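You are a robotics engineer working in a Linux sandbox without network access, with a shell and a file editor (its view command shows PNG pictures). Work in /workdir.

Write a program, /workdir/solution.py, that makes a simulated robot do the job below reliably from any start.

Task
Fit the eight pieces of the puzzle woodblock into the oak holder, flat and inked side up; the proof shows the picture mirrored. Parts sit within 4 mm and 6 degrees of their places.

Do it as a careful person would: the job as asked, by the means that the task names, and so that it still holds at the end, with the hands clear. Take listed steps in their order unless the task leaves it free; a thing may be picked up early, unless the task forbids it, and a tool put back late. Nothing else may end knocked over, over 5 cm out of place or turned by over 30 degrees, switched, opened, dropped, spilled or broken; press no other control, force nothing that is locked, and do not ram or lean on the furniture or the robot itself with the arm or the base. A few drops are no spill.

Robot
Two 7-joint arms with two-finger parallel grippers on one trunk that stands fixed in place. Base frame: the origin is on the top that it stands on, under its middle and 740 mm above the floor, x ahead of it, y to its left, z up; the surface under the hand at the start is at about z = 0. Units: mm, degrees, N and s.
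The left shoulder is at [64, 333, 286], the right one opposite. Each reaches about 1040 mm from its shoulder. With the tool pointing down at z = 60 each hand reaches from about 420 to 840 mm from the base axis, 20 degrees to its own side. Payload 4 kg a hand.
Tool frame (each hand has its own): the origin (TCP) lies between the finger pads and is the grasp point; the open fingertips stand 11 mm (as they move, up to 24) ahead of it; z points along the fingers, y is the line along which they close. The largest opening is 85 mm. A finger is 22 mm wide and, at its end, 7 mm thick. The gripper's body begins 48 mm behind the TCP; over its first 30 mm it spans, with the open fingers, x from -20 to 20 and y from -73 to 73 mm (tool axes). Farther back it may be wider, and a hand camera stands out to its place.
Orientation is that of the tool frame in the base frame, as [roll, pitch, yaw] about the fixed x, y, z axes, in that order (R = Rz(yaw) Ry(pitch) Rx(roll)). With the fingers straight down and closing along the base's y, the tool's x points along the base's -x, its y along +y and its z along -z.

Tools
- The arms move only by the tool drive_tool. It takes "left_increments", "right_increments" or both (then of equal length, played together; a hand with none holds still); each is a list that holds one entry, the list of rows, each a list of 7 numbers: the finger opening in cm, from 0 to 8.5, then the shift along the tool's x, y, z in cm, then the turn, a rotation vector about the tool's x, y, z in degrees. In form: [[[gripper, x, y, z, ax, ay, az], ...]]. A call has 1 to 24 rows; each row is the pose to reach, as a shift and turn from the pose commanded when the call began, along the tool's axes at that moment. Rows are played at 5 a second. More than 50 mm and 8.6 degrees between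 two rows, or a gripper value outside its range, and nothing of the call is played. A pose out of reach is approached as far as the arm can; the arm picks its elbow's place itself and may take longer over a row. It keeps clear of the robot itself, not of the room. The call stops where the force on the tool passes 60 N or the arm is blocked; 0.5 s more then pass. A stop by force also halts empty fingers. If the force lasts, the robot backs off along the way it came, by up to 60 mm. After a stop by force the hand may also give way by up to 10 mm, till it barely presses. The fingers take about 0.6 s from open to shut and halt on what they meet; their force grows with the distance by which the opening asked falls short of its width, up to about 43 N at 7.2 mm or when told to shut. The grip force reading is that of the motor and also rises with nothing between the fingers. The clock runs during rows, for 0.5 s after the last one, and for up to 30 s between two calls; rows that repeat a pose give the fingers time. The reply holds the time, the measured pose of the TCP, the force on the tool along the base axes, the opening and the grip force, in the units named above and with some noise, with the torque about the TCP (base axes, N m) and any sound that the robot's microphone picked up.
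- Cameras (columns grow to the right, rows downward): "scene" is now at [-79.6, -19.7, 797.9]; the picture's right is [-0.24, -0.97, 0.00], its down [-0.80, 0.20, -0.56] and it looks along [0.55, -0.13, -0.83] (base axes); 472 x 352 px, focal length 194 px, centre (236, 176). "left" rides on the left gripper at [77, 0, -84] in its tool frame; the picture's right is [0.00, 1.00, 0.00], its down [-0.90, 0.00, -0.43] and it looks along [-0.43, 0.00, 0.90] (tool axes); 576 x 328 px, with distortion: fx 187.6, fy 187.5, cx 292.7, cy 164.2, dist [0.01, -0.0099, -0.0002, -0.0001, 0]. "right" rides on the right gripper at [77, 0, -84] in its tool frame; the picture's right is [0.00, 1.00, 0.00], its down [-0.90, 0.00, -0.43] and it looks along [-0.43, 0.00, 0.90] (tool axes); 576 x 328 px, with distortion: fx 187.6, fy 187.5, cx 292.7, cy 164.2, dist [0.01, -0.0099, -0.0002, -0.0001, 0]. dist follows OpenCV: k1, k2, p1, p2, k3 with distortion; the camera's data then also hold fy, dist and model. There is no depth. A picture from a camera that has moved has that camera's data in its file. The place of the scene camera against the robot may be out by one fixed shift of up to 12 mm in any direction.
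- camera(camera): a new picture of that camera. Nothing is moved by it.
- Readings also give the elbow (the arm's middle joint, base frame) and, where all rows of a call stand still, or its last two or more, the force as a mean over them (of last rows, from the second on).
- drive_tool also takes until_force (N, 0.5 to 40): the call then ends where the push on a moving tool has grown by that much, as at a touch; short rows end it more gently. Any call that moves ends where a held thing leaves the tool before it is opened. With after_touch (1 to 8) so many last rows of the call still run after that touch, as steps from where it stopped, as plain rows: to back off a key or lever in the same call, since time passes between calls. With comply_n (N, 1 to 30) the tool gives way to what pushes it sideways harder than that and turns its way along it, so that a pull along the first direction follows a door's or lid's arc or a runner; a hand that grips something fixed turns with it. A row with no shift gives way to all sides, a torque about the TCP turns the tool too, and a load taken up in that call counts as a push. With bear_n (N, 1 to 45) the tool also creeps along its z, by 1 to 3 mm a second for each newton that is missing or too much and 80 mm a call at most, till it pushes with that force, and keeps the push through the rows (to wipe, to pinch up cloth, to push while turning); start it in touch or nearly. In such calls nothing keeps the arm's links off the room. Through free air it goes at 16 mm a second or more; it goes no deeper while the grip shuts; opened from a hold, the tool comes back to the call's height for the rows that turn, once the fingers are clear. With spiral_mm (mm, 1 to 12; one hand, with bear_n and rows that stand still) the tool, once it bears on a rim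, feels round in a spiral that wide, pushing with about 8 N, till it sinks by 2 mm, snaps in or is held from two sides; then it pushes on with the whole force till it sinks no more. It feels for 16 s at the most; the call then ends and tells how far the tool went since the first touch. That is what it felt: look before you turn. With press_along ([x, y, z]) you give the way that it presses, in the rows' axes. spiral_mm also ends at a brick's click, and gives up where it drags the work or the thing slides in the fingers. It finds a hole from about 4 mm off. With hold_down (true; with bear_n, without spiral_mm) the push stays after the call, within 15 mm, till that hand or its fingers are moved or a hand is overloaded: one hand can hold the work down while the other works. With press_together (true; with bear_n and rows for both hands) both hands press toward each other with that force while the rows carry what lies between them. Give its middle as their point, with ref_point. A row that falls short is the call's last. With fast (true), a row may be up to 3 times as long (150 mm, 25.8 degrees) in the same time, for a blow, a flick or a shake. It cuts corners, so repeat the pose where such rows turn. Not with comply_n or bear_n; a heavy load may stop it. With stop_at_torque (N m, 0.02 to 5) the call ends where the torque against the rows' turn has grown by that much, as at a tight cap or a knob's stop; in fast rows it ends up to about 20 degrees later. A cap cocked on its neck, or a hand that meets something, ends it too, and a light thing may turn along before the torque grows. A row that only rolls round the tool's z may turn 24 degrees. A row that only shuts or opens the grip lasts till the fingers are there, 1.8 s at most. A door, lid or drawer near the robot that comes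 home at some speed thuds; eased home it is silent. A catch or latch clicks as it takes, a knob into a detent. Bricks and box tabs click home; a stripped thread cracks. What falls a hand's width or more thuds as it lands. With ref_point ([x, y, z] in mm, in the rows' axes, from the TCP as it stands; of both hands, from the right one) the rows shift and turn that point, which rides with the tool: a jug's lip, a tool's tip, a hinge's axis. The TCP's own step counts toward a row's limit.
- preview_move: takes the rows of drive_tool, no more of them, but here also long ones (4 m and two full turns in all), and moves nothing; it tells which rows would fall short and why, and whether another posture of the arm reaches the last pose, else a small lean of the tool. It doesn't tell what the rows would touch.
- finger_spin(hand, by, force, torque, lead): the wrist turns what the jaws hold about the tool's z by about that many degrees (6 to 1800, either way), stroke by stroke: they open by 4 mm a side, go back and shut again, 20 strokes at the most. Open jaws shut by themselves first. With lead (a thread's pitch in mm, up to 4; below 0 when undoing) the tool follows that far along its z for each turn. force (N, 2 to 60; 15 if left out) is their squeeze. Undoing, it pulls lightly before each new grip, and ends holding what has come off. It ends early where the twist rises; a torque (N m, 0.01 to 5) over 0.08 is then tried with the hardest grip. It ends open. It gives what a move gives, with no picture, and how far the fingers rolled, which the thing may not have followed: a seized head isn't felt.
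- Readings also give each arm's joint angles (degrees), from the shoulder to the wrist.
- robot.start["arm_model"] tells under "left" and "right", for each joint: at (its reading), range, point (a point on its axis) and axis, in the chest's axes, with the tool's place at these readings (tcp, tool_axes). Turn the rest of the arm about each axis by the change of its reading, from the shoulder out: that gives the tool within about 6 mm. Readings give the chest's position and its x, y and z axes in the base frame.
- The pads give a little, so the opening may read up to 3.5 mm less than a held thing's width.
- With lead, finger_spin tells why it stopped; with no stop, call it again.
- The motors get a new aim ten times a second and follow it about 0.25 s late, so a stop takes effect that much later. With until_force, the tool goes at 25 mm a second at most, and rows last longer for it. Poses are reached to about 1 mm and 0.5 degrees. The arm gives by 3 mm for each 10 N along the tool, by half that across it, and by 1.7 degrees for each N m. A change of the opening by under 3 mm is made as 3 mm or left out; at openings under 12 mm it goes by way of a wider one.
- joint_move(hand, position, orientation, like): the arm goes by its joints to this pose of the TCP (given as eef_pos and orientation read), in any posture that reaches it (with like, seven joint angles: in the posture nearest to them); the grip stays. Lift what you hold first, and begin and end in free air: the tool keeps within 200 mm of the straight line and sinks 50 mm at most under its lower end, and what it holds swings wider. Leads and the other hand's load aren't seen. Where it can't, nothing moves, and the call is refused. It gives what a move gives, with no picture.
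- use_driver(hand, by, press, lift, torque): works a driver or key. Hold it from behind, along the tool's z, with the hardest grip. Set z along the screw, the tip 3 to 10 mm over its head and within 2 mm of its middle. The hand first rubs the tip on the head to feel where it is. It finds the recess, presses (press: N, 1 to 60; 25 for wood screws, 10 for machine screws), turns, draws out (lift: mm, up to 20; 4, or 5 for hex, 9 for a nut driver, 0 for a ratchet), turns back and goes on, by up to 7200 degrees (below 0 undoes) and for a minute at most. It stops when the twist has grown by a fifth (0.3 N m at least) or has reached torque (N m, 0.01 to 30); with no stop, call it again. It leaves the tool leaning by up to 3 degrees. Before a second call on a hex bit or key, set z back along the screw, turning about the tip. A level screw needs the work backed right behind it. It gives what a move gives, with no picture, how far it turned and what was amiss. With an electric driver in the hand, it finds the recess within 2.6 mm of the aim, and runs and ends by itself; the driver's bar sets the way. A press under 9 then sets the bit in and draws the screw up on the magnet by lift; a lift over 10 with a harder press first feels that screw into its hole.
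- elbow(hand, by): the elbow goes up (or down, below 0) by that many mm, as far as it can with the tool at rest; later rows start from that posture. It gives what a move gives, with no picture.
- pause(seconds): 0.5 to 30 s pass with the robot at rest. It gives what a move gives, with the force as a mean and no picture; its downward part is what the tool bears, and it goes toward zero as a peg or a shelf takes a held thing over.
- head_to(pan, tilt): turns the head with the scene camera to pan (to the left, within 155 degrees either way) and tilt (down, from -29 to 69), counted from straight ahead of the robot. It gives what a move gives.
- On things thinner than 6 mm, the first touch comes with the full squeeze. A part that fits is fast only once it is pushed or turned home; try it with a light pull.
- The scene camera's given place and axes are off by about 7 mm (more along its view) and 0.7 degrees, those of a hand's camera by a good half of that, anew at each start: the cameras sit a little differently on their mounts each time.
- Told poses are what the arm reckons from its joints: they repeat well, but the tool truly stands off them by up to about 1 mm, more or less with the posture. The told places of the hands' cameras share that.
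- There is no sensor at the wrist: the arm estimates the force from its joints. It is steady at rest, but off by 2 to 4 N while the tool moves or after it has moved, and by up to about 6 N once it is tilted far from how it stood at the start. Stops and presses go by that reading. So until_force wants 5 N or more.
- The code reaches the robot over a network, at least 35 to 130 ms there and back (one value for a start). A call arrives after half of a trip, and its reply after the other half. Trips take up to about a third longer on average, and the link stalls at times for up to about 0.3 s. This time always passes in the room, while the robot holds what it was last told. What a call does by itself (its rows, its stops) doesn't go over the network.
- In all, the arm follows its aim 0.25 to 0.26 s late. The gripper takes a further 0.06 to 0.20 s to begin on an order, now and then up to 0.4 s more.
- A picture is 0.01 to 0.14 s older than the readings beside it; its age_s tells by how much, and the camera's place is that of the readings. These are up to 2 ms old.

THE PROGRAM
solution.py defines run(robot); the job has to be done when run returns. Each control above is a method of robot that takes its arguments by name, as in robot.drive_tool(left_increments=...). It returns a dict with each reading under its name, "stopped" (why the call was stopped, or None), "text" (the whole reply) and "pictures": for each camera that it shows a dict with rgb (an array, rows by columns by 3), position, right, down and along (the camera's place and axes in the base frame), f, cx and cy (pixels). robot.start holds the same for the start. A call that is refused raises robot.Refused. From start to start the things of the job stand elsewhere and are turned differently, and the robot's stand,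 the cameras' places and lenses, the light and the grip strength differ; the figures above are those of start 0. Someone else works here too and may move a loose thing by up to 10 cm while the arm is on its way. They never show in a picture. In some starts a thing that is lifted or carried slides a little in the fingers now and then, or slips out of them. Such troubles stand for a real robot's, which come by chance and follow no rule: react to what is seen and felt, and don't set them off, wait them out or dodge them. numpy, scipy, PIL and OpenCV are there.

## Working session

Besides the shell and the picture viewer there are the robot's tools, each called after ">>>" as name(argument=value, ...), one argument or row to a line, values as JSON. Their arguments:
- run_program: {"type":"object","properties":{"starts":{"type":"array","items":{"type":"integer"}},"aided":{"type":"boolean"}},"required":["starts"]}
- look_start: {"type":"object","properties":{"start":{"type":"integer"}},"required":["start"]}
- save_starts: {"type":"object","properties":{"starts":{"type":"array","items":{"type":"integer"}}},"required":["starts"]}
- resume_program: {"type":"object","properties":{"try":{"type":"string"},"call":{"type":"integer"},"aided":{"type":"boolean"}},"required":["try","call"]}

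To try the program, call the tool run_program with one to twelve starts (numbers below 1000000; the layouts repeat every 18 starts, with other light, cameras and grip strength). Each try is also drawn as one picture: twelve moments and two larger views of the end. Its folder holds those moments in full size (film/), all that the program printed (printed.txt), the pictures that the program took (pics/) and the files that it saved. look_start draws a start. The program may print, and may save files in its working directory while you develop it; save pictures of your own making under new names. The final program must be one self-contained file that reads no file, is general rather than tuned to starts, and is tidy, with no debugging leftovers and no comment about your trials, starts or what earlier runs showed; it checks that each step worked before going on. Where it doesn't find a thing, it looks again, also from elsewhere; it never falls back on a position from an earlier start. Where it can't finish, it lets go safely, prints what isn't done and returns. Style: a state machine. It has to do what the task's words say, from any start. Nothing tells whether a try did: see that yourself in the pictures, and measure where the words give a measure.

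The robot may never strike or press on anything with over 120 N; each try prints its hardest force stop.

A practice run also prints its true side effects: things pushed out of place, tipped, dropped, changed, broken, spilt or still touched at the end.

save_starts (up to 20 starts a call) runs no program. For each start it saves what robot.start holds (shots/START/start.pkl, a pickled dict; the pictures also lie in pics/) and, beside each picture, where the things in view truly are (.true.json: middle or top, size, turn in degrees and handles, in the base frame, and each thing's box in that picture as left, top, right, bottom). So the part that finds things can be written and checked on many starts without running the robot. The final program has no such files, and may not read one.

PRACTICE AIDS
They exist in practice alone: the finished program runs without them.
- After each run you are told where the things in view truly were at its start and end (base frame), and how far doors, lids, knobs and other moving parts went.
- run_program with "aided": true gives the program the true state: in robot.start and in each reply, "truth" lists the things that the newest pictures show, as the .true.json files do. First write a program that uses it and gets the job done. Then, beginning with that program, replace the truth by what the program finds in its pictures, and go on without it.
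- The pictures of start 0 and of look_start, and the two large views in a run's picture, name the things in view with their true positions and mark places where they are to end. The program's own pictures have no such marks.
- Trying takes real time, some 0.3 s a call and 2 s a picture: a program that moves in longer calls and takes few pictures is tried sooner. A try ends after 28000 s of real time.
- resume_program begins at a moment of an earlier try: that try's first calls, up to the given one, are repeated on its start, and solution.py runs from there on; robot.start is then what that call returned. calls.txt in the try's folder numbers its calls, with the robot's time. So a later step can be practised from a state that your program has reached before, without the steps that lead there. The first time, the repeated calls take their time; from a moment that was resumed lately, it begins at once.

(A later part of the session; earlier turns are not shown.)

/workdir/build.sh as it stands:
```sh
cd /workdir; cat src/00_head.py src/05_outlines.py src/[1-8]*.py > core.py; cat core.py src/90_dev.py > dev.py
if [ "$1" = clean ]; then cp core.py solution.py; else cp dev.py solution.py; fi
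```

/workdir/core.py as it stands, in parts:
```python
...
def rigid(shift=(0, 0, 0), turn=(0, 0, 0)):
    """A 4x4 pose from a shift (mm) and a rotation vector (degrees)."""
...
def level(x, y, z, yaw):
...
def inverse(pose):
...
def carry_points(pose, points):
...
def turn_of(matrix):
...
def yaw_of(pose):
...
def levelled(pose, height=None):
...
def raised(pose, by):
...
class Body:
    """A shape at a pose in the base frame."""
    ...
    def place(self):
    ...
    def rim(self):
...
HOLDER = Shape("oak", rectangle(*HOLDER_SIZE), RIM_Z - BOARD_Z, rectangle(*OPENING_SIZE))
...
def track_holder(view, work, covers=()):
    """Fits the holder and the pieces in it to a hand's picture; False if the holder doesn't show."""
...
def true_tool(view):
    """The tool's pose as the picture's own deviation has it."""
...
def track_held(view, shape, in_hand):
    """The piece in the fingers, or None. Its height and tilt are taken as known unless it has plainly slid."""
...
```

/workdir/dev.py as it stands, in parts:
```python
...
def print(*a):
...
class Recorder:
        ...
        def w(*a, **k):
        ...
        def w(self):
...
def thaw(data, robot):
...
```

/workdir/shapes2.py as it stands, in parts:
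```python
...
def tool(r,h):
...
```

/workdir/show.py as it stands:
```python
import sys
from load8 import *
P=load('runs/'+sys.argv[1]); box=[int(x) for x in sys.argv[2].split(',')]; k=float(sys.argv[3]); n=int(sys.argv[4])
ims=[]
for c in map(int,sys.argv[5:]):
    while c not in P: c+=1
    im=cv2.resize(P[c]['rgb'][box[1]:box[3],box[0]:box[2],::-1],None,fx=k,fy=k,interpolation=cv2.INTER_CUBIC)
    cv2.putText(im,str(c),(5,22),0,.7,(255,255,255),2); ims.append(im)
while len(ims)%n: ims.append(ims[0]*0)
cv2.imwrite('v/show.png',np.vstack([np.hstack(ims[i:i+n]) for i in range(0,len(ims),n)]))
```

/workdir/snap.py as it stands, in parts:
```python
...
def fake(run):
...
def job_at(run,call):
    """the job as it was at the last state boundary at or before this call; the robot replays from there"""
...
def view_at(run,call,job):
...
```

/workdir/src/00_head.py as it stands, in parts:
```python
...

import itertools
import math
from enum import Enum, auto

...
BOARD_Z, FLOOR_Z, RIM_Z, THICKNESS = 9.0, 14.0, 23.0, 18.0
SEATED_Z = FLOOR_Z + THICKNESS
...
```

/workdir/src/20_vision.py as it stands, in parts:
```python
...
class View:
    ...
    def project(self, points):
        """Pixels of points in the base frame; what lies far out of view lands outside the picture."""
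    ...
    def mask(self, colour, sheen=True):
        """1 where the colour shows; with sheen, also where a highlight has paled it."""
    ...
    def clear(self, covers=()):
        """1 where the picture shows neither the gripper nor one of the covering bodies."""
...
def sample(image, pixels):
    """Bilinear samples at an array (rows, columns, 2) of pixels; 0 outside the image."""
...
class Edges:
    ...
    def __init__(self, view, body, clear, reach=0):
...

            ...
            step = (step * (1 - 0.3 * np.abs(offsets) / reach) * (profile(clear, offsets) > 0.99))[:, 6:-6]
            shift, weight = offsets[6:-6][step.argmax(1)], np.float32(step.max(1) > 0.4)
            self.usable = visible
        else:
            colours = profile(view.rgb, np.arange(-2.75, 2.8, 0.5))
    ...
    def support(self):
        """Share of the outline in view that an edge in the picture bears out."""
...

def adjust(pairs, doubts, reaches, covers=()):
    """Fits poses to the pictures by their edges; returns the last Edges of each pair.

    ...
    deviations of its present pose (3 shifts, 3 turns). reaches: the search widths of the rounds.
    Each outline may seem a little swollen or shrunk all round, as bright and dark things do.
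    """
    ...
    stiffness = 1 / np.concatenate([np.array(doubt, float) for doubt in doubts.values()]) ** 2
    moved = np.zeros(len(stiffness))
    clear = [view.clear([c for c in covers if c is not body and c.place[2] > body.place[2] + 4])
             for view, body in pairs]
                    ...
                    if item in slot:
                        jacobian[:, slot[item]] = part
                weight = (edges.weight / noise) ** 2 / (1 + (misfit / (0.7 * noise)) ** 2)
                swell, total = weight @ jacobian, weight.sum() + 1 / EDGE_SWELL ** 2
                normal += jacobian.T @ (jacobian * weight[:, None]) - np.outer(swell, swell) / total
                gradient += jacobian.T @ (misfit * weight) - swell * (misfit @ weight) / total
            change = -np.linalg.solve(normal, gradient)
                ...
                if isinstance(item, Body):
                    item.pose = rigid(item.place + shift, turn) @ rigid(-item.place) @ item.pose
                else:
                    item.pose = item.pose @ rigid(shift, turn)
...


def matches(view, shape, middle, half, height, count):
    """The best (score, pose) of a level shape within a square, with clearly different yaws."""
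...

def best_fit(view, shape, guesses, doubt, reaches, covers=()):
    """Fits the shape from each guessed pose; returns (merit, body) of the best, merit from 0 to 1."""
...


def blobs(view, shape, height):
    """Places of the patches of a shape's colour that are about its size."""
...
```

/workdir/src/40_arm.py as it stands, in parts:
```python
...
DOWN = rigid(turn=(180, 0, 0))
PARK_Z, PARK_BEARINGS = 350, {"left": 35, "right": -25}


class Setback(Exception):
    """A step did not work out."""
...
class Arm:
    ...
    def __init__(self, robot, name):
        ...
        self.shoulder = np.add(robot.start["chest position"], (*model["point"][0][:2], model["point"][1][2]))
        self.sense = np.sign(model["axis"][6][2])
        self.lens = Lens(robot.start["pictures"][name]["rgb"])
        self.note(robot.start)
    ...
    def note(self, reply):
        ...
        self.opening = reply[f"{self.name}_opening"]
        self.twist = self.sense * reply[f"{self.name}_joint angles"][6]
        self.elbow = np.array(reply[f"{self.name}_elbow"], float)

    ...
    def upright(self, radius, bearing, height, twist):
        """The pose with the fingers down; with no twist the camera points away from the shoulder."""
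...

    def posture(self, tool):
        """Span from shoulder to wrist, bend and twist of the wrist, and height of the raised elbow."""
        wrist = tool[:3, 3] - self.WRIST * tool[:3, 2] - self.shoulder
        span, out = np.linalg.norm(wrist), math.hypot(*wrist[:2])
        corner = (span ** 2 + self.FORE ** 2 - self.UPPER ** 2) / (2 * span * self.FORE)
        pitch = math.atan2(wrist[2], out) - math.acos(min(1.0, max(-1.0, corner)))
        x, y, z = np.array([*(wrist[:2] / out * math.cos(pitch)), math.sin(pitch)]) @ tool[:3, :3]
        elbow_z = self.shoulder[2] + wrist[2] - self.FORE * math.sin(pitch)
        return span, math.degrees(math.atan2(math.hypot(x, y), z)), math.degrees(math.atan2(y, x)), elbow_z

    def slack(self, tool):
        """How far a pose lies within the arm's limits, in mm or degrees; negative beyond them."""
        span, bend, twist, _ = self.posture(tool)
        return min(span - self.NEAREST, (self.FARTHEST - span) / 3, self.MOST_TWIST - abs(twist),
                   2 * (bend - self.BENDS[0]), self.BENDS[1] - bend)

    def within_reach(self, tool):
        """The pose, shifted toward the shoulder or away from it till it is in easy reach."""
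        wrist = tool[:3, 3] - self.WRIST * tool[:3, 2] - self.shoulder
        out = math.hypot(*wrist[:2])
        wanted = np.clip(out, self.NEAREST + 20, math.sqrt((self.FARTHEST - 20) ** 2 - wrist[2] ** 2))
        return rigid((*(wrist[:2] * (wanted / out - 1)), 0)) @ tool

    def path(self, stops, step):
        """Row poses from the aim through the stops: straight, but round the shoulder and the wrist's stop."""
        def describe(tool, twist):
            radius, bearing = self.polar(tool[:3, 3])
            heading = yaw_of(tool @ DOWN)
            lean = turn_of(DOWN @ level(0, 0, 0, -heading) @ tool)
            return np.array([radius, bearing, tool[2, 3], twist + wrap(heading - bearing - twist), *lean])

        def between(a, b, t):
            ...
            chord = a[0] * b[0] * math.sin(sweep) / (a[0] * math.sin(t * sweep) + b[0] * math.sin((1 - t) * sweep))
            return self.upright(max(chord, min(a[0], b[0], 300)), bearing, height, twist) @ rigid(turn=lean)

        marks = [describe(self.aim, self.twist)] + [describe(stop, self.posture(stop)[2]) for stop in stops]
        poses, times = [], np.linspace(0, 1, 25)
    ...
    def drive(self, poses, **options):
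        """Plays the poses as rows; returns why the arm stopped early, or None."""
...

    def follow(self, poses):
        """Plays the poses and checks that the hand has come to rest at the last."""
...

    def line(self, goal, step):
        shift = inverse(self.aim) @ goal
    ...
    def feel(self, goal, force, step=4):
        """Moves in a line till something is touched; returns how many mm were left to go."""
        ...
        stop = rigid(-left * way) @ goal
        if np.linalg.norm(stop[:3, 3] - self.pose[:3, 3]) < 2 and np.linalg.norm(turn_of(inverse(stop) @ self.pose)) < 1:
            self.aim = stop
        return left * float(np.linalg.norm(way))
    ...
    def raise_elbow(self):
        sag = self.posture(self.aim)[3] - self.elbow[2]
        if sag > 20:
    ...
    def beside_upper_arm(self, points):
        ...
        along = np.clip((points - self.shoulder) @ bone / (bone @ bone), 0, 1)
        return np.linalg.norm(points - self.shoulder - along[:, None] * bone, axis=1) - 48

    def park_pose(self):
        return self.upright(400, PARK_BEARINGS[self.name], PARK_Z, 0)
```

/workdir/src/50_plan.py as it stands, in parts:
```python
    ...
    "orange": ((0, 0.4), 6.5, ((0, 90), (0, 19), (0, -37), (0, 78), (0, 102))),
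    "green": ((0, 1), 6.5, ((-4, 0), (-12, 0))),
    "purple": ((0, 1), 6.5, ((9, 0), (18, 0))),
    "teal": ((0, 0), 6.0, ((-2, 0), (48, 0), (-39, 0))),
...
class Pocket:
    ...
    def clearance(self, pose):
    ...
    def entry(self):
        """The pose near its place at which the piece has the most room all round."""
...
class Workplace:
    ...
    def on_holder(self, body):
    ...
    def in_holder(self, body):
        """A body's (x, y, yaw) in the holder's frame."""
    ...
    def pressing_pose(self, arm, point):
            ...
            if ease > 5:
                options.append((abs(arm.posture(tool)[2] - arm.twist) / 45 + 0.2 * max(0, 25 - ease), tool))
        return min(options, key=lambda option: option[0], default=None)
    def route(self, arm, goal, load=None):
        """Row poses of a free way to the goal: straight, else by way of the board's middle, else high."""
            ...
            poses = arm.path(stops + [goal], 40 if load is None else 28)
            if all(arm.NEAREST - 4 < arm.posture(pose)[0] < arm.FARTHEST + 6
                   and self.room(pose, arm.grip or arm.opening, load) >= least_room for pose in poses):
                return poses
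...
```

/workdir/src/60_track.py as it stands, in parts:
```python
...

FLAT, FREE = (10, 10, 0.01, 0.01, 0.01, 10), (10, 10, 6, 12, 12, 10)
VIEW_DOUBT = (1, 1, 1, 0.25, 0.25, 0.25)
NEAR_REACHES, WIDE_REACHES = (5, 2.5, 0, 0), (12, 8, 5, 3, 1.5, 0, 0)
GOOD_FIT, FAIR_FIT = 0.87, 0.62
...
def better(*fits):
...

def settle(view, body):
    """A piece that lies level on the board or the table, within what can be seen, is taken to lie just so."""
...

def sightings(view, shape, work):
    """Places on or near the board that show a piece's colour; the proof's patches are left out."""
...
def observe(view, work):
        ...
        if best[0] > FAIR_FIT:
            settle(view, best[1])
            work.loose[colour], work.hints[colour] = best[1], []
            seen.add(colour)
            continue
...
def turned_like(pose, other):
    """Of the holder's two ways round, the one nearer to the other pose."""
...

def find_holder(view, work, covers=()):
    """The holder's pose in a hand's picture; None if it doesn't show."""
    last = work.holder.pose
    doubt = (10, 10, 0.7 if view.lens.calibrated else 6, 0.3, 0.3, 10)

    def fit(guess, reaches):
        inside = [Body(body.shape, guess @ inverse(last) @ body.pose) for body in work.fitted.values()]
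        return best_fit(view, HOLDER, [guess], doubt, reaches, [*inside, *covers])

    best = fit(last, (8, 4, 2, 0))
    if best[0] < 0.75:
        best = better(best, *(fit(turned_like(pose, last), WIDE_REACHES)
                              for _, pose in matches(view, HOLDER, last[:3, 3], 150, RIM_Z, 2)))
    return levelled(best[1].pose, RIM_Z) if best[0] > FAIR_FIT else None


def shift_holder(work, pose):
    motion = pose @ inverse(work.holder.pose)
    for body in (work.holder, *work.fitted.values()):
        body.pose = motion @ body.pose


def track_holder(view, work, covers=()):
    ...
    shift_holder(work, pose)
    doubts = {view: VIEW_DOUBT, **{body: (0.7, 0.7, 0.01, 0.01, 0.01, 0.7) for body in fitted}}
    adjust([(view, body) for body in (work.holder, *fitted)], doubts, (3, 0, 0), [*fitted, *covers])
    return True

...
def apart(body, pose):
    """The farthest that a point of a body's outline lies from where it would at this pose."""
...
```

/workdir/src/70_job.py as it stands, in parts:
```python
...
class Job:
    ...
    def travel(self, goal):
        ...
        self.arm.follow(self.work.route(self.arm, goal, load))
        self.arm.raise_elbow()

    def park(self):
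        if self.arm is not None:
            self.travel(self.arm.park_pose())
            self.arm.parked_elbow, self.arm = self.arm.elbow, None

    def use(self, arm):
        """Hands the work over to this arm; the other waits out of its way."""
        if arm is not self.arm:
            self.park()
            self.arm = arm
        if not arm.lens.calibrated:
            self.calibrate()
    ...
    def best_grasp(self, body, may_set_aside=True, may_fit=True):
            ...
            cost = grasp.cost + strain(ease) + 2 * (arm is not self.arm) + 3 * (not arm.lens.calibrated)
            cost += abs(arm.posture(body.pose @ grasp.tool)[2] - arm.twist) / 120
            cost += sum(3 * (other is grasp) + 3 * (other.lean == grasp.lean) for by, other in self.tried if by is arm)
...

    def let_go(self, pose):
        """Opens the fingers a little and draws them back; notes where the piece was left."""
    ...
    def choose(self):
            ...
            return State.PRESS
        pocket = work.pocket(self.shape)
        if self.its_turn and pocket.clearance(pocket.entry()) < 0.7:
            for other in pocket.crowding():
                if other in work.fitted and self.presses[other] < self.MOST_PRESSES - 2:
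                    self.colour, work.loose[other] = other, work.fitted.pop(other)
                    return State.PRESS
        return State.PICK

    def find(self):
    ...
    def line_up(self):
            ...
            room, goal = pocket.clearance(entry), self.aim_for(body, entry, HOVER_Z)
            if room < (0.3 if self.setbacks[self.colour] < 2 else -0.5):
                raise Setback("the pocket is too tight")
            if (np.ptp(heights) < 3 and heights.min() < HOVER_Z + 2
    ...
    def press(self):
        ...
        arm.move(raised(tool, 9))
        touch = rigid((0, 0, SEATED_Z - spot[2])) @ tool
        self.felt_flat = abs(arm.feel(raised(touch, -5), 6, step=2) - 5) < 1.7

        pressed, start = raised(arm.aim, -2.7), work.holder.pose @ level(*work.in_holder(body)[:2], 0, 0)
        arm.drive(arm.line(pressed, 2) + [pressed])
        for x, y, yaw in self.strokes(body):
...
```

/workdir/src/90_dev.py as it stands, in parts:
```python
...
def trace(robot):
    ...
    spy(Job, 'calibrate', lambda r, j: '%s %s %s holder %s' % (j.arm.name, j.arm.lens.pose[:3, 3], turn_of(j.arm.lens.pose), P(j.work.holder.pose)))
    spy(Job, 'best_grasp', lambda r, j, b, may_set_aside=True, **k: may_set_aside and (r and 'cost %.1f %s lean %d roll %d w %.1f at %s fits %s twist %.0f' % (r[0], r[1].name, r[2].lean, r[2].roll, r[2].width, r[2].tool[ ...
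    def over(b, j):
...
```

View /workdir/v/show.png

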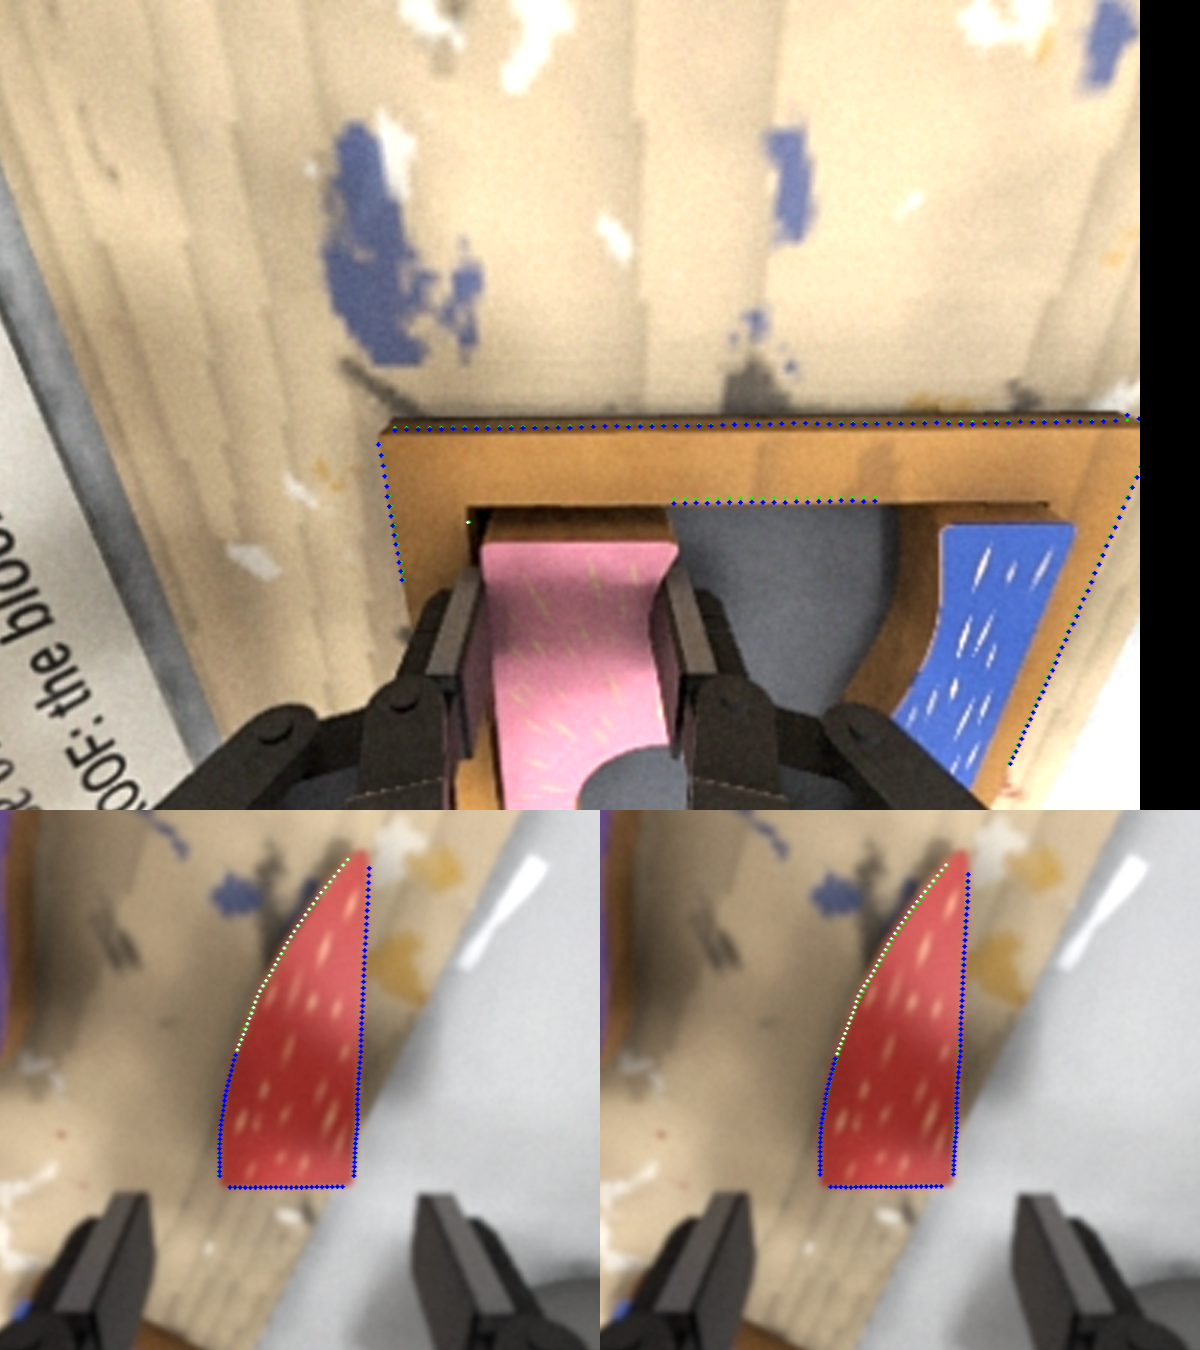

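```bash
cd /workdir && export OMP_NUM_THREADS=1; cat replay.py; cat > t3.py <<'E'
from snap import *
import sys
run=sys.argv[1]; f=fake(run)
for n,name,data in f.snaps:
    if name not in ('pick','verify','insert','recover','press'): continue
    j=dev.thaw(data,dev.Recorder(f))
    if j.arm is None: continue
    m=inverse(j.arm.aim)@j.arm.pose
    print(n,name,j.colour,j.arm.name,m[:3,3].round(1),turn_of(m).round(1),[x[0][0] for x in f.log[max(0,n-12):n] if x[0]=='elbow'])
E
python t3.py 014_start28 | head -70
```

```text
import cv2,pickle,sys,glob,numpy as np
class End(BaseException): pass
class Fake:
    replay=True
    class Refused(Exception): pass
    def __init__(s,path,stop=None):
        s.start,s.log,s.snaps=pickle.load(open(path,'rb')); s.i=0; s.stop=stop or len(s.log)
        d=path.rsplit('/',1)[0]+'/pics/'; files=sorted((f for f in glob.glob(d+'*.png') if '/000_' not in f),key=lambda f:int(f.rsplit('/',1)[1].split('_')[0]))
        for c,p in s.start['pictures'].items(): p['rgb']=cv2.imread(d+f'000_{c}.png')[...,::-1].copy()
        for n,k,r in s.log:
            if not isinstance(r,str):
                for c,p in r['pictures'].items():
                    f=files.pop(0); assert c in f,(c,f); p['rgb']=cv2.imread(f)[...,::-1].copy()
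    def __getattr__(s,name):
        def call(**kw):
            if s.i>=s.stop: raise End
            n,k,r=s.log[s.i]; s.i+=1
            if n!=name: print('DIVERGED',s.i,n,name); raise End
            if isinstance(r,str): raise s.Refused(r)
            return r
        return call
def path(run): return f'runs/{run}/log.pkl'
if __name__=='__main__':
    import dev
    try: dev.run(Fake(path(sys.argv[1])))
    except End: pass
15 pick red right [0.6 0.6 0.4] [-0.2 -0.3  0. ] []
25 insert red right [ 0.3  0.4 -0.1] [ 0.1  0.1 -0. ] []
33 verify red right [-0.1  0.3  0.3] [-0.1  0.2 -0. ] []
34 press red right [-0.1  0.3  0.3] [-0.1  0.2 -0. ] []
43 verify red right [-0.2  0.3  0.3] [-0.2  0.1 -0. ] []
44 press red right [-0.2  0.3  0.3] [-0.2  0.1 -0. ] []
53 verify red right [0.4 0.1 0.1] [-0.2  0.1 -0.1] []
54 pick blue right [0.4 0.1 0.1] [-0.2  0.1 -0.1] []
74 insert blue left [ 0.7 -0.2 -0.8] [0.1 0.1 0.3] ['e', 'e']
82 verify blue left [ 0.7 -0.  -0.3] [0.3 0.2 0.3] []
83 press blue left [ 0.7 -0.  -0.3] [0.3 0.2 0.3] []
92 verify blue left [ 0.7 -0.1  0. ] [ 0.   0.3 -0.1] []
93 pick pink left [ 0.7 -0.1  0. ] [ 0.   0.3 -0.1] []
104 insert pink left [-1.2  0.2 -0.5] [-0.2 -0.1 -0.1] ['e']
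112 verify pink left [-0.8  0.1  0.4] [-0.3 -0.   0.1] ['e']
113 press pink left [-0.8  0.1  0.4] [-0.3 -0.   0.1] ['e']
122 verify pink left [-0.8  0.3  0.2] [-0.3 -0.3 -0.1] []
123 pick yellow left [-0.8  0.3  0.2] [-0.3 -0.3 -0.1] []
133 insert yellow right [-0.1  0.6  1.2] [-0.  -0.1 -0.1] []
141 verify yellow right [-0.6  0.9  1.2] [ 0.  -0.1  0.2] []
142 press yellow right [-0.6  0.9  1.2] [ 0.  -0.1  0.2] []
151 verify yellow right [-0.6  0.4 -0.3] [-0.1  0.1 -0.1] []
152 press yellow right [-0.6  0.4 -0.3] [-0.1  0.1 -0.1] []
161 verify yellow right [-0.1 -0.4  0. ] [ 0.1 -0.  -0. ] []
162 pick orange right [-0.1 -0.4  0. ] [ 0.1 -0.  -0. ] []
165 pick orange right [-0.  -0.2  0.1] [-0.  0. -0.] ['e']
176 insert orange right [ 0.1 -0.1 -0. ] [0.  0.2 0.1] ['e']
184 verify orange right [ 0.   0.4 -0.3] [0.2 0.1 0.2] ['e']
185 press orange right [ 0.   0.4 -0.3] [0.2 0.1 0.2] ['e']
193 verify orange right [ 0.4 -0.2 -0.1] [-0.1  0.3 -0.2] []
194 pick green right [ 0.4 -0.2 -0.1] [-0.1  0.3 -0.2] []
210 pick green left [ 1.4 -0.4 -0.5] [-0.1  0.3 -0. ] []
221 recover green right [-0.  0.  0.] [-0. -0.  0.] []
225 pick green right [-0.4 -0.   0.1] [-0.1  0.2  0.1] []
234 insert green right [-0.1  0.  -0.6] [-0.1 -0.2  0.1] []
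242 verify green right [0.6 0.2 0.3] [-0.2 -0.1 -0.2] []
243 press green right [0.6 0.2 0.3] [-0.2 -0.1 -0.2] []
251 verify green right [ 0.4 -0.3  0.1] [-0.1  0.2  0.2] []
252 pick purple right [ 0.4 -0.3  0.1] [-0.1  0.2  0.2] []
256 recover purple left [0. 0. 0.] [-0.  0. -0.] []
256 pick purple left [0. 0. 0.] [-0.  0. -0.] []
265 insert purple left [ 0.2 -0.8 -1.2] [-0.2 -0.3  0.2] []
273 verify purple left [ 0.4 -1.1 -0.5] [-0.2 -0.   0.3] []
274 press purple left [ 0.4 -1.1 -0.5] [-0.2 -0.   0.3] []
282 verify purple left [-0.1 -1.1  0.1] [0.2 0.  0.4] []
283 pick teal left [-0.1 -1.1  0.1] [0.2 0.  0.4] []
297 insert teal left [ 0.1 -1.2 -0.1] [-0.1 -0.1  0.4] []
305 verify teal left [ 0.3 -1.5 -0.2] [0.1 0.  0.4] []
306 press teal left [ 0.3 -1.5 -0.2] [0.1 0.  0.4] []
313 verify teal left [-0.3 -1.4  0.3] [ 0.  -0.   0.2] []
```

```bash
cd /workdir && python - <<'E'
from sub import *
sub('src/40_arm.py',
"""        self.sense = np.sign(model["axis"][6][2])
""","""        self.sense = np.sign(model["axis"][0][2])
""",
"""        self.twist = self.sense * reply[f"{self.name}_joint angles"][6]
""","""        joints = reply[f"{self.name}_joint angles"]
        self.twist, self.crooked = self.sense * joints[6], joints[1] < 0 or abs(joints[2]) > 70
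""")
cut('src/40_arm.py','    def posture(self','    def path(self','''    def posture(self, tool):
        """The arm's posture at a pose, with the elbow raised."""
        wrist = tool[:3, 3] - self.WRIST * tool[:3, 2] - self.shoulder
        span, out = np.linalg.norm(wrist), math.hypot(*wrist[:2])
        corner = (span ** 2 + self.FORE ** 2 - self.UPPER ** 2) / (2 * span * self.FORE)
        pitch = math.atan2(wrist[2], out) - math.acos(min(1.0, max(-1.0, corner)))
        x, y, z = np.array([*(wrist[:2] / out * math.cos(pitch)), math.sin(pitch)]) @ tool[:3, :3]
        return Posture(span, math.degrees(math.atan2(math.hypot(x, y), z)), math.degrees(math.atan2(y, x)),
                       out - self.FORE * math.cos(pitch), self.shoulder[2] + wrist[2] - self.FORE * math.sin(pitch))

    def slack(self, tool):
        """How far a pose lies within the arm's limits, in mm or degrees; negative beyond them."""
        span, bend, twist, elbow_out, _ = self.posture(tool)
        return min(span - self.NEAREST, (self.FARTHEST - span) / 3, self.MOST_TWIST - abs(twist),
                   2 * (bend - self.BENDS[0]), self.BENDS[1] - bend, (elbow_out - 15) / 2)

    def nearest(self, height):
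        """The least radius for an upright hand so high; nearer, the upper arm would tip over backward."""
        drop = self.shoulder[2] + self.UPPER - self.WRIST - height
        return 55 + math.sqrt(max(0.0, self.FORE ** 2 - drop ** 2))

    def within_reach(self, tool):
        """The pose, shifted toward the shoulder or away from it till it is in easy reach."""
        wrist = tool[:3, 3] - self.WRIST * tool[:3, 2] - self.shoulder
        out = math.hypot(*wrist[:2])
        wanted = np.clip(out, max(self.NEAREST + 20, self.nearest(tool[2, 3])),
                         math.sqrt((self.FARTHEST - 20) ** 2 - wrist[2] ** 2))
        return rigid((*(wrist[:2] * (wanted / out - 1)), 0)) @ tool

''')
sub('src/40_arm.py',
"""            return self.upright(max(chord, min(a[0], b[0], 300)), bearing, height, twist) @ rigid(turn=lean)
""","""            short = np.interp(t, (0, 1), [max(0, self.nearest(end[2]) - end[0]) for end in (a, b)])
            radius = max(chord, min(a[0], b[0], 300), self.nearest(height) - short)
            return self.upright(radius, bearing, height, twist) @ rigid(turn=lean)
""",
"self.posture(stop)[2]","self.posture(stop).twist",
"self.posture(self.aim)[3] - self.elbow[2]","self.posture(self.aim).elbow_z - self.elbow[2]",
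"""class Setback(Exception):""","""Posture = namedtuple("Posture", "span bend twist elbow_out elbow_z")


class Setback(Exception):""",
"""PARK_Z, PARK_BEARINGS = 350, {"left": 35, "right": -25}


Posture""","""PARK_Z, PARK_BEARINGS = 350, {"left": 35, "right": -25}
Posture""",
"axis=1) - 48","axis=1) - 45")
cut('src/40_arm.py','    def follow(self','    def line(self','''    def miss(self, goal):
        """How far the hand is off a pose: the greater of the shift in mm and the turn in units of 0.6 degrees."""
        off = inverse(goal) @ self.pose
        return max(np.linalg.norm(off[:3, 3]), np.linalg.norm(turn_of(off)) / 0.6)

    def follow(self, poses):
        """Plays the poses and checks that the hand has come to rest at the last; a small miss is made good."""
        goal = poses[-1]
        stopped = self.drive(poses + [goal])
        if not stopped and self.miss(goal) > 2.5:
            stopped = self.drive([goal] * 3)
        if not stopped and 2.5 < self.miss(goal) < 15:
            self.aim = self.pose.copy()
            stopped = self.drive(self.line(goal, 10) + [goal] * 2)
        if stopped or self.miss(goal) > 5:
            self.aim = self.pose.copy()
            raise Setback(stopped or f"the {self.name} arm fell short")

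''')
cut('src/40_arm.py','    def park_pose(self',None,'''    def park_pose(self):
        return self.upright(400, PARK_BEARINGS[self.name], PARK_Z, 0)

    def straighten(self):
        """Brings the joints of the parked arm to their plainest posture."""
        goal, bearing = self.park_pose(), PARK_BEARINGS[self.name]
        with contextlib.suppress(self.robot.Refused):
            reply = self.robot.joint_move(hand=self.name, position=goal[:3, 3].tolist(), orientation=[180, 0, bearing],
                                          like=[float(self.sense * bearing), 12, 0, 85, 0, 83, 0])
            self.note(reply)
            self.aim = self.pose.copy() if reply["stopped"] else goal
        self.parked_elbow = self.elbow
''')
sub('src/40_arm.py',"""        if np.linalg.norm(stop[:3, 3] - self.pose[:3, 3]) < 2 and np.linalg.norm(turn_of(inverse(stop) @ self.pose)) < 1:
""","""        if self.miss(stop) < 2.5:
""")
sub('src/00_head.py',"import itertools\nimport math\n","import contextlib\nimport itertools\nimport math\nfrom collections import namedtuple\n")
sub('src/50_plan.py',"arm.posture(tool)[2]","arm.posture(tool).twist",
"""            if all(arm.NEAREST - 4 < arm.posture(pose)[0] < arm.FARTHEST + 6
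""","""            if all(arm.NEAREST - 4 < arm.posture(pose).span < arm.FARTHEST + 6
""",
'"green": ((0, 1)','"green": ((-0.7, 1)','"purple": ((0, 1)','"purple": ((0.7, 1)')
sub('src/70_job.py',"arm.posture(body.pose @ grasp.tool)[2]","arm.posture(body.pose @ grasp.tool).twist",
"""            self.travel(self.arm.park_pose())
            self.arm.parked_elbow, self.arm = self.arm.elbow, None""","""            self.arm.follow(self.work.route(self.arm, self.arm.park_pose()))
            self.arm.straighten()
            self.arm = None""",
"""            arm.raise_elbow()
            arm.parked_elbow = arm.elbow
""","""            arm.straighten()
""",
"""        if arm is not self.arm:
            self.park()
            self.arm = arm
""","""        if arm is not self.arm or arm.crooked:
            self.park()
            self.arm = arm
""",
"""        pocket = work.pocket(self.shape)
        if self.its_turn and pocket.clearance(pocket.entry()) < 0.7:
            for other in pocket.crowding():
                if other in work.fitted and self.presses[other] < self.MOST_PRESSES - 2:
                    self.colour, work.loose[other] = other, work.fitted.pop(other)
                    return State.PRESS
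        return State.PICK
""","""        other = self.its_turn and self.crowder(0.6)
        if other:
            self.colour, work.loose[other] = other, work.fitted.pop(other)
            return State.PRESS
        return State.PICK
""",
"""    def let_go(self, pose):""","""    def crowder(self, room):
        \"\"\"If the pocket leaves less room than this: a neighbour that is worth sliding home once more, or None.\"\"\"
        pocket = self.work.pocket(self.shape)
        crowding = pocket.crowding() if pocket.clearance(pocket.entry()) < room else []
        return next((other for other in crowding
                     if other in self.work.fitted and self.presses[other] < 3 + self.setbacks[self.colour] // 2), None)

    def let_go(self, pose):""",
"""            if room < (0.3 if self.setbacks[self.colour] < 2 else -0.5):
""","""            if room < -0.5 or self.crowder(0.1):
""",
"""        touch = rigid((0, 0, SEATED_Z - spot[2])) @ tool
        self.felt_flat = abs(arm.feel(raised(touch, -5), 6, step=2) - 5) < 1.7

        pressed, start = raised(arm.aim, -2.7), work.holder.pose @ level(*work.in_holder(body)[:2], 0, 0)
""","""        seated = raised(tool, SEATED_Z - spot[2])
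        arm.feel(raised(seated, -5), 6, step=2)
        proud = arm.pose[2, 3] - seated[2, 3]
        self.felt_flat = abs(proud) < 1.7

        pressed, start = raised(seated, proud - 2.7), work.holder.pose @ level(*work.in_holder(body)[:2], 0, 0)
""")
sub('src/90_dev.py',"@ r[2].tool)[2])","@ r[2].tool).twist)")

# block tracking
sub('src/20_vision.py',
"def adjust(pairs, doubts, reaches, covers=()):","def adjust(pairs, doubts, reaches, covers=(), riders=()):",
"""    Each outline may seem""","""    riders: bodies that go along with the first one in doubts.
    Each outline may seem""",
"""    moved = np.zeros(len(stiffness))
""","""    moved, carrier = np.zeros(len(stiffness)), next(iter(doubts))
""",
"""                        jacobian[:, slot[item]] = part
""","""                        jacobian[:, slot[item]] = part
                if edges.body in riders:
                    lever = np.radians(np.cross(edges.body.place - carrier.place, by_body[:, :3]))
                    jacobian[:, :6] = np.hstack([by_body[:, :3], by_body[:, 3:] + lever])
""",
"""                    item.pose = rigid(item.place + shift, turn) @ rigid(-item.place) @ item.pose
""","""                    motion = rigid(item.place + shift, turn) @ rigid(-item.place)
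                    for body in (item, *riders) if item is carrier else (item,):
                        body.pose = motion @ body.pose
""",
"""            shift, weight = offsets[6:-6][step.argmax(1)], np.float32(step.max(1) > 0.4)
""","""            shift, weight = offsets[6:-6][step.argmax(1)], np.float32(step.max(1) > 0.4)
            weight = weight * np.where(shape.hollow & (wall > 2), 0.3, 1)
""")
cut('src/20_vision.py','def best_fit(','def blobs(','''def merit_of(edges, covers=()):
    """How well the picture bears out a body's outline and colour, from 0 to 1."""
    view, body, shape = edges.view, edges.body, edges.body.shape
    inside = view.project(carry_points(body.pose, shape.interior))[None]
    shown = sample(view.clear([c for c in covers if c.place[2] > body.place[2] + 4]), inside) > 0.99
    filled = (sample(view.mask(shape.colour), inside) * shown).sum() / max(shown.sum(), 1)
    seen = edges.usable.sum() / shape.smooth.sum()
    return edges.support() * min(1.0, filled / 0.75) * min(1.0, seen / (0.2 if shape.hollow else 0.4))


def best_fit(view, shape, guesses, doubt, reaches):
    """Fits the shape from each guessed pose; returns (merit, body) of the best."""
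    best = (0.0, None)
    for guess in guesses:
        body = Body(shape, guess)
        merit = merit_of(*adjust([(view, body)], {body: doubt}, reaches))
        if merit > best[0]:
            best = (merit, body)
    return best


''')
cut('src/60_track.py','def find_holder(','def shift_holder(','''def find_holder(view, work, covers=()):
    """The holder's pose in a hand's picture, fitted as one block with the pieces in it; None if it doesn't show."""
    last = work.holder.pose
    doubt = (6, 6, 0.7, 0.3, 0.3, 4) if view.lens.calibrated else (10, 10, 6, 0.3, 0.3, 10)

    def fit(guess, reaches):
        block = [Body(body.shape, guess @ inverse(last) @ body.pose) for body in (work.holder, *work.fitted.values())]
        hiding = [*block[1:], *covers]
        edges = adjust([(view, body) for body in block], {block[0]: doubt}, reaches, hiding, block[1:])
        merit = np.average([merit_of(measured, hiding) for measured in edges],
                           weights=[measured.usable.mean() ** 2 + 1e-6 for measured in edges])
        return merit + 0.15 * (apart(block[0], last) < 4), block[0]

    best = fit(last, (6, 3, 1.5, 0))
    if best[0] < 0.8:
        best = better(best, *(fit(turned_like(pose, last), WIDE_REACHES)
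                              for _, pose in matches(view, HOLDER, last[:3, 3], 150, RIM_Z, 2)))
    return levelled(best[1].pose, RIM_Z) if best[0] > FAIR_FIT else None


''')
sub('src/60_track.py',
"""    doubts = {view: VIEW_DOUBT, **{body: (0.7, 0.7, 0.01, 0.01, 0.01, 0.7) for body in fitted}}
    adjust([(view, body) for body in (work.holder, *fitted)], doubts, (3, 0, 0), [*fitted, *covers])
""","""    doubts = {view: VIEW_DOUBT, **dict.fromkeys(fitted, SNUG)}
    adjust([(view, body) for body in (work.holder, *fitted)], doubts, (3, 0, 0), [*fitted, *covers])
""",
"FLAT, FREE = (10, 10, 0.01, 0.01, 0.01, 10), (10, 10, 6, 12, 12, 10)","FLAT, SNUG, FREE = (10, 10, 0.01, 0.01, 0.01, 10), (0.5, 0.5, 0.01, 0.01, 0.01, 0.5), (10, 10, 6, 12, 12, 10)",
"""            settle(view, best[1])
            work.loose[colour], work.hints[colour] = best[1], []
""","""            work.loose[colour], work.hints[colour] = settled(view, work, *best), []
""")
cut('src/60_track.py','def settle(','def sightings(','''def settled(view, work, merit, body):
    """A piece that may well lie level on the board, the table or the holder's floor is taken to lie just so."""
    for height in (SEATED_Z,) if work.on_holder(body) else (BOARD_Z + THICKNESS, THICKNESS):
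        above = body.rim()[:, 2] - height
        if above.min() > -3 and above.max() < (8 if height > THICKNESS else 3):
            flat = best_fit(view, body.shape, [levelled(body.pose, height)], FLAT, (2, 0, 0))
            if flat[0] > (merit - 0.03 if above.max() > 3 else 0):
                return flat[1]
    return body


''')
E
sh build.sh; grep -n "best_fit(" src/*.py | cut -c1-170; grep -n "best_fit" src/90_dev.py | cut -c1-100
```

```text
src/20_vision.py:241:def best_fit(view, shape, guesses, doubt, reaches):
src/60_track.py:25:    best = best_fit(view, shape, guesses, FREE, WIDE_REACHES)
src/60_track.py:28:        best = better(best, best_fit(view, shape, tilted_ways(start), FREE, WIDE_REACHES))
src/60_track.py:37:            flat = best_fit(view, body.shape, [levelled(body.pose, height)], FLAT, (2, 0, 0))
src/60_track.py:61:            best = best_fit(view, shape, [old.pose], FREE, NEAR_REACHES)
src/60_track.py:136:    merit, body = better(best_fit(view, shape, [guess], steady, (0, 0, 0)), best_fit(view, shape, [guess], steady, (6, 3, 0, 0)))
src/60_track.py:138:        slid = best_fit(view, shape, [guess], (3, 3, 3, 3, 3, 3), (6, 3, 0, 0))
src/60_track.py:140:            slid = better(slid, best_fit(view, shape, [guess, *tilted_ways(guess)], FREE, (20, *WIDE_REACHES)))
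src/70_job.py:379:        best = best_fit(view, self.shape, [seated], FLAT, (8, *NEAR_REACHES))
src/70_job.py:381:            free = best_fit(view, self.shape, [seated], FREE, (8, *NEAR_REACHES))
src/70_job.py:383:                free = better(free, best_fit(view, self.shape, [seated, raised(seated, 9)], FREE, WIDE_REACHES))
50:    spy(g, 'best_fit', lambda r, v, sh, gs, d, re, *a: '%s n%d r%d merit %.2f %s' % (sh.colour, l
```

```bash
cd /workdir && export OMP_NUM_THREADS=1; cat > t4.py <<'E'
from snap import *
import sys,time
def seq(run,a,b):
    j,_=job_at(run,a); w=j.work; f=fake(run)
    for c in range(a,b+1):
        if f.log[c-1][0]!='camera': continue
        v=view_at(run,c,j); t=time.time()
        body=track_held(v,j.shape,j.in_hand); j.in_hand=inverse(true_tool(v))@body.pose
        ok=track_holder(v,w,[body]); body=track_held(v,j.shape,j.in_hand); p=w.pocket(j.shape)
        print(c,ok,w.holder.place.round(1),round(yaw_of(w.holder.pose),2),'view',v.pose[:3,3].round(1),'at',w.in_holder(body)-p.home,'room %.2f'%p.clearance(p.entry()),'%.1fs'%(time.time()-t))
seq('014_start26',238,250); seq('014_start26',268,298); seq('014_start27',112,116); seq('014_start33',356,356)
E
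python t4.py
```

```text
238 True [ 446.  -319.1   23. ] -45.47 view [-0.2 -0.   0.7] at [-1.83  1.19 -0.12] room 0.83 0.2s
240 True [ 446.  -318.9   23. ] -45.45 view [-0.  -0.1  0.8] at [ 0.06  0.63 -0.18] room 0.83 0.2s
242 True [ 445.6 -319.1   23. ] -45.44 view [-0.  -0.1  0.6] at [ 0.58  0.1  -0.17] room 0.82 0.2s
244 True [ 445.7 -319.2   23. ] -45.41 view [ 0.  -0.2  0.6] at [2.49 1.35 0.36] room 0.82 0.2s
246 True [ 445.7 -319.2   23. ] -45.39 view [ 0.  -0.1  0.6] at [ 6.73  0.43 -0.14] room 0.85 0.2s
248 True [ 445.8 -319.1   23. ] -45.4 view [ 0.1 -0.1  0.9] at [12.69  1.04 -0.11] room 0.87 0.2s
250 True [ 445.8 -319.    23. ] -45.43 view [ 0.1 -0.1  0.9] at [16.33  0.38 -0.05] room 0.90 0.2s
268 True [ 446.7 -319.8   23. ] -45.36 view [-0.1 -0.1  1. ] at [16.66 -0.49  0.28] room 0.75 0.3s
270 True [ 446.5 -319.7   23. ] -45.46 view [0.1 0.1 1. ] at [20.46  1.78 -0.18] room 0.72 0.2s
272 True [ 446.4 -319.8   23. ] -45.49 view [ 0.1 -0.1  1.1] at [23.13  0.76 -0.14] room 0.72 0.2s
274 True [ 446.4 -319.6   23. ] -45.5 view [ 0.2 -0.2  1.3] at [24.94  1.14 -0.14] room 0.75 0.2s
276 True [ 446.5 -319.6   23. ] -45.47 view [ 0.1 -0.2  1.4] at [27.38  1.68 -0.14] room 0.75 0.2s
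278 True [ 446.2 -319.7   23. ] -45.51 view [ 0.2 -0.2  1.3] at [29.34  1.04 -0.11] room 0.73 0.2s
280 True [ 446.  -319.7   23. ] -45.48 view [ 0.2 -0.3  1.3] at [29.79  1.4  -0.09] room 0.72 0.2s
282 True [ 446.3 -319.7   23. ] -45.51 view [ 0.2 -0.2  1.1] at [29.82  0.77 -0.13] room 0.75 0.2s
284 True [ 446.1 -319.7   23. ] -45.48 view [ 0.2 -0.2  1.2] at [30.72  1.31 -0.12] room 0.72 0.2s
286 True [ 446.4 -319.5   23. ] -45.49 view [ 0.2 -0.2  1.1] at [31.63  1.36 -0.12] room 0.69 0.2s
288 True [ 446.3 -319.5   23. ] -45.48 view [ 0.2 -0.4  1.3] at [32.1   1.72 -0.13] room 0.69 0.2s
290 True [ 446.3 -319.5   23. ] -45.48 view [ 0.2 -0.2  1.1] at [32.16  2.01 -0.16] room 0.64 0.2s
292 True [ 446.2 -319.5   23. ] -45.48 view [ 0.2 -0.2  1.1] at [32.46  1.04 -0.19] room 0.66 0.2s
294 True [ 446.2 -319.5   23. ] -45.48 view [ 0.2 -0.3  1.3] at [31.2   1.43  0.18] room 0.63 0.2s
296 True [ 446.2 -319.8   23. ] -45.48 view [ 0.2 -0.2  1.1] at [31.65  1.22  0.17] room 0.63 0.2s
298 True [ 446.4 -319.7   23. ] -45.49 view [ 0.2 -0.2  1. ] at [32.24  1.79  0.18] room 0.63 0.2s
112 True [339.3 210.   23. ] -89.88 view [ 0.1 -0.1  0.5] at [-0.01  0.42 -0.08] room 4.49 0.1s
114 True [339.5 210.3  23. ] -89.79 view [ 0.2 -0.   0.5] at [-3.3  -3.3  -0.04] room 4.49 0.1s
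116 True [339.4 210.3  23. ] -89.89 view [ 0.1 -0.1  0.6] at [-4.09 -3.47 -0.07] room 4.49 0.1s
356 True [340.5 210.   23. ] -90.33 view [-0.1  0.2  0.6] at [ 1.31  0.05 -0.28] room 0.20 0.2s
```

```bash
cd /workdir && export OMP_NUM_THREADS=1; python calls.py 014_start32 419 446 | grep -v "^[0-9]" | cut -c1-70 | head -8; python show.py 014_start32 0,0,576,328 1 2 421 426 434 436 438 440
```

```text
     [[424.7, 223.8, 147.6], [179.9, -0.2, 118.7], [2.2, 1.7, 0.1], 85
     [[424.4, 223.9, 147.1], [179.9, -0.1, 118.6], [2.6, 1.3, 0.2], 85
     [[386.9, 559.4, 350.2], [179.8, -0.1, 35.2], [1.8, 0.6, 0.0], 85.
     [[387.4, 559.0, 350.5], [180.0, 0.0, 35.1], [1.7, 0.9, 0.2], 85.3
     [[223.7, 277.6, 197.2], [180.0, 0.0, 74.7], [-0.8, 0.3, 0.1], 84.
     [[422.2, -498.9, 349.7], [-179.9, 0.0, -24.9], [-1.2, -0.4, 1.9],
     [[225.2, -232.4, 196.9], [-179.9, -0.1, -58.5], [1.9, 1.3, -0.8],
     [[225.3, -232.2, 197.3], [-179.9, -0.1, -58.5], [1.7, 1.9, -0.2],
```

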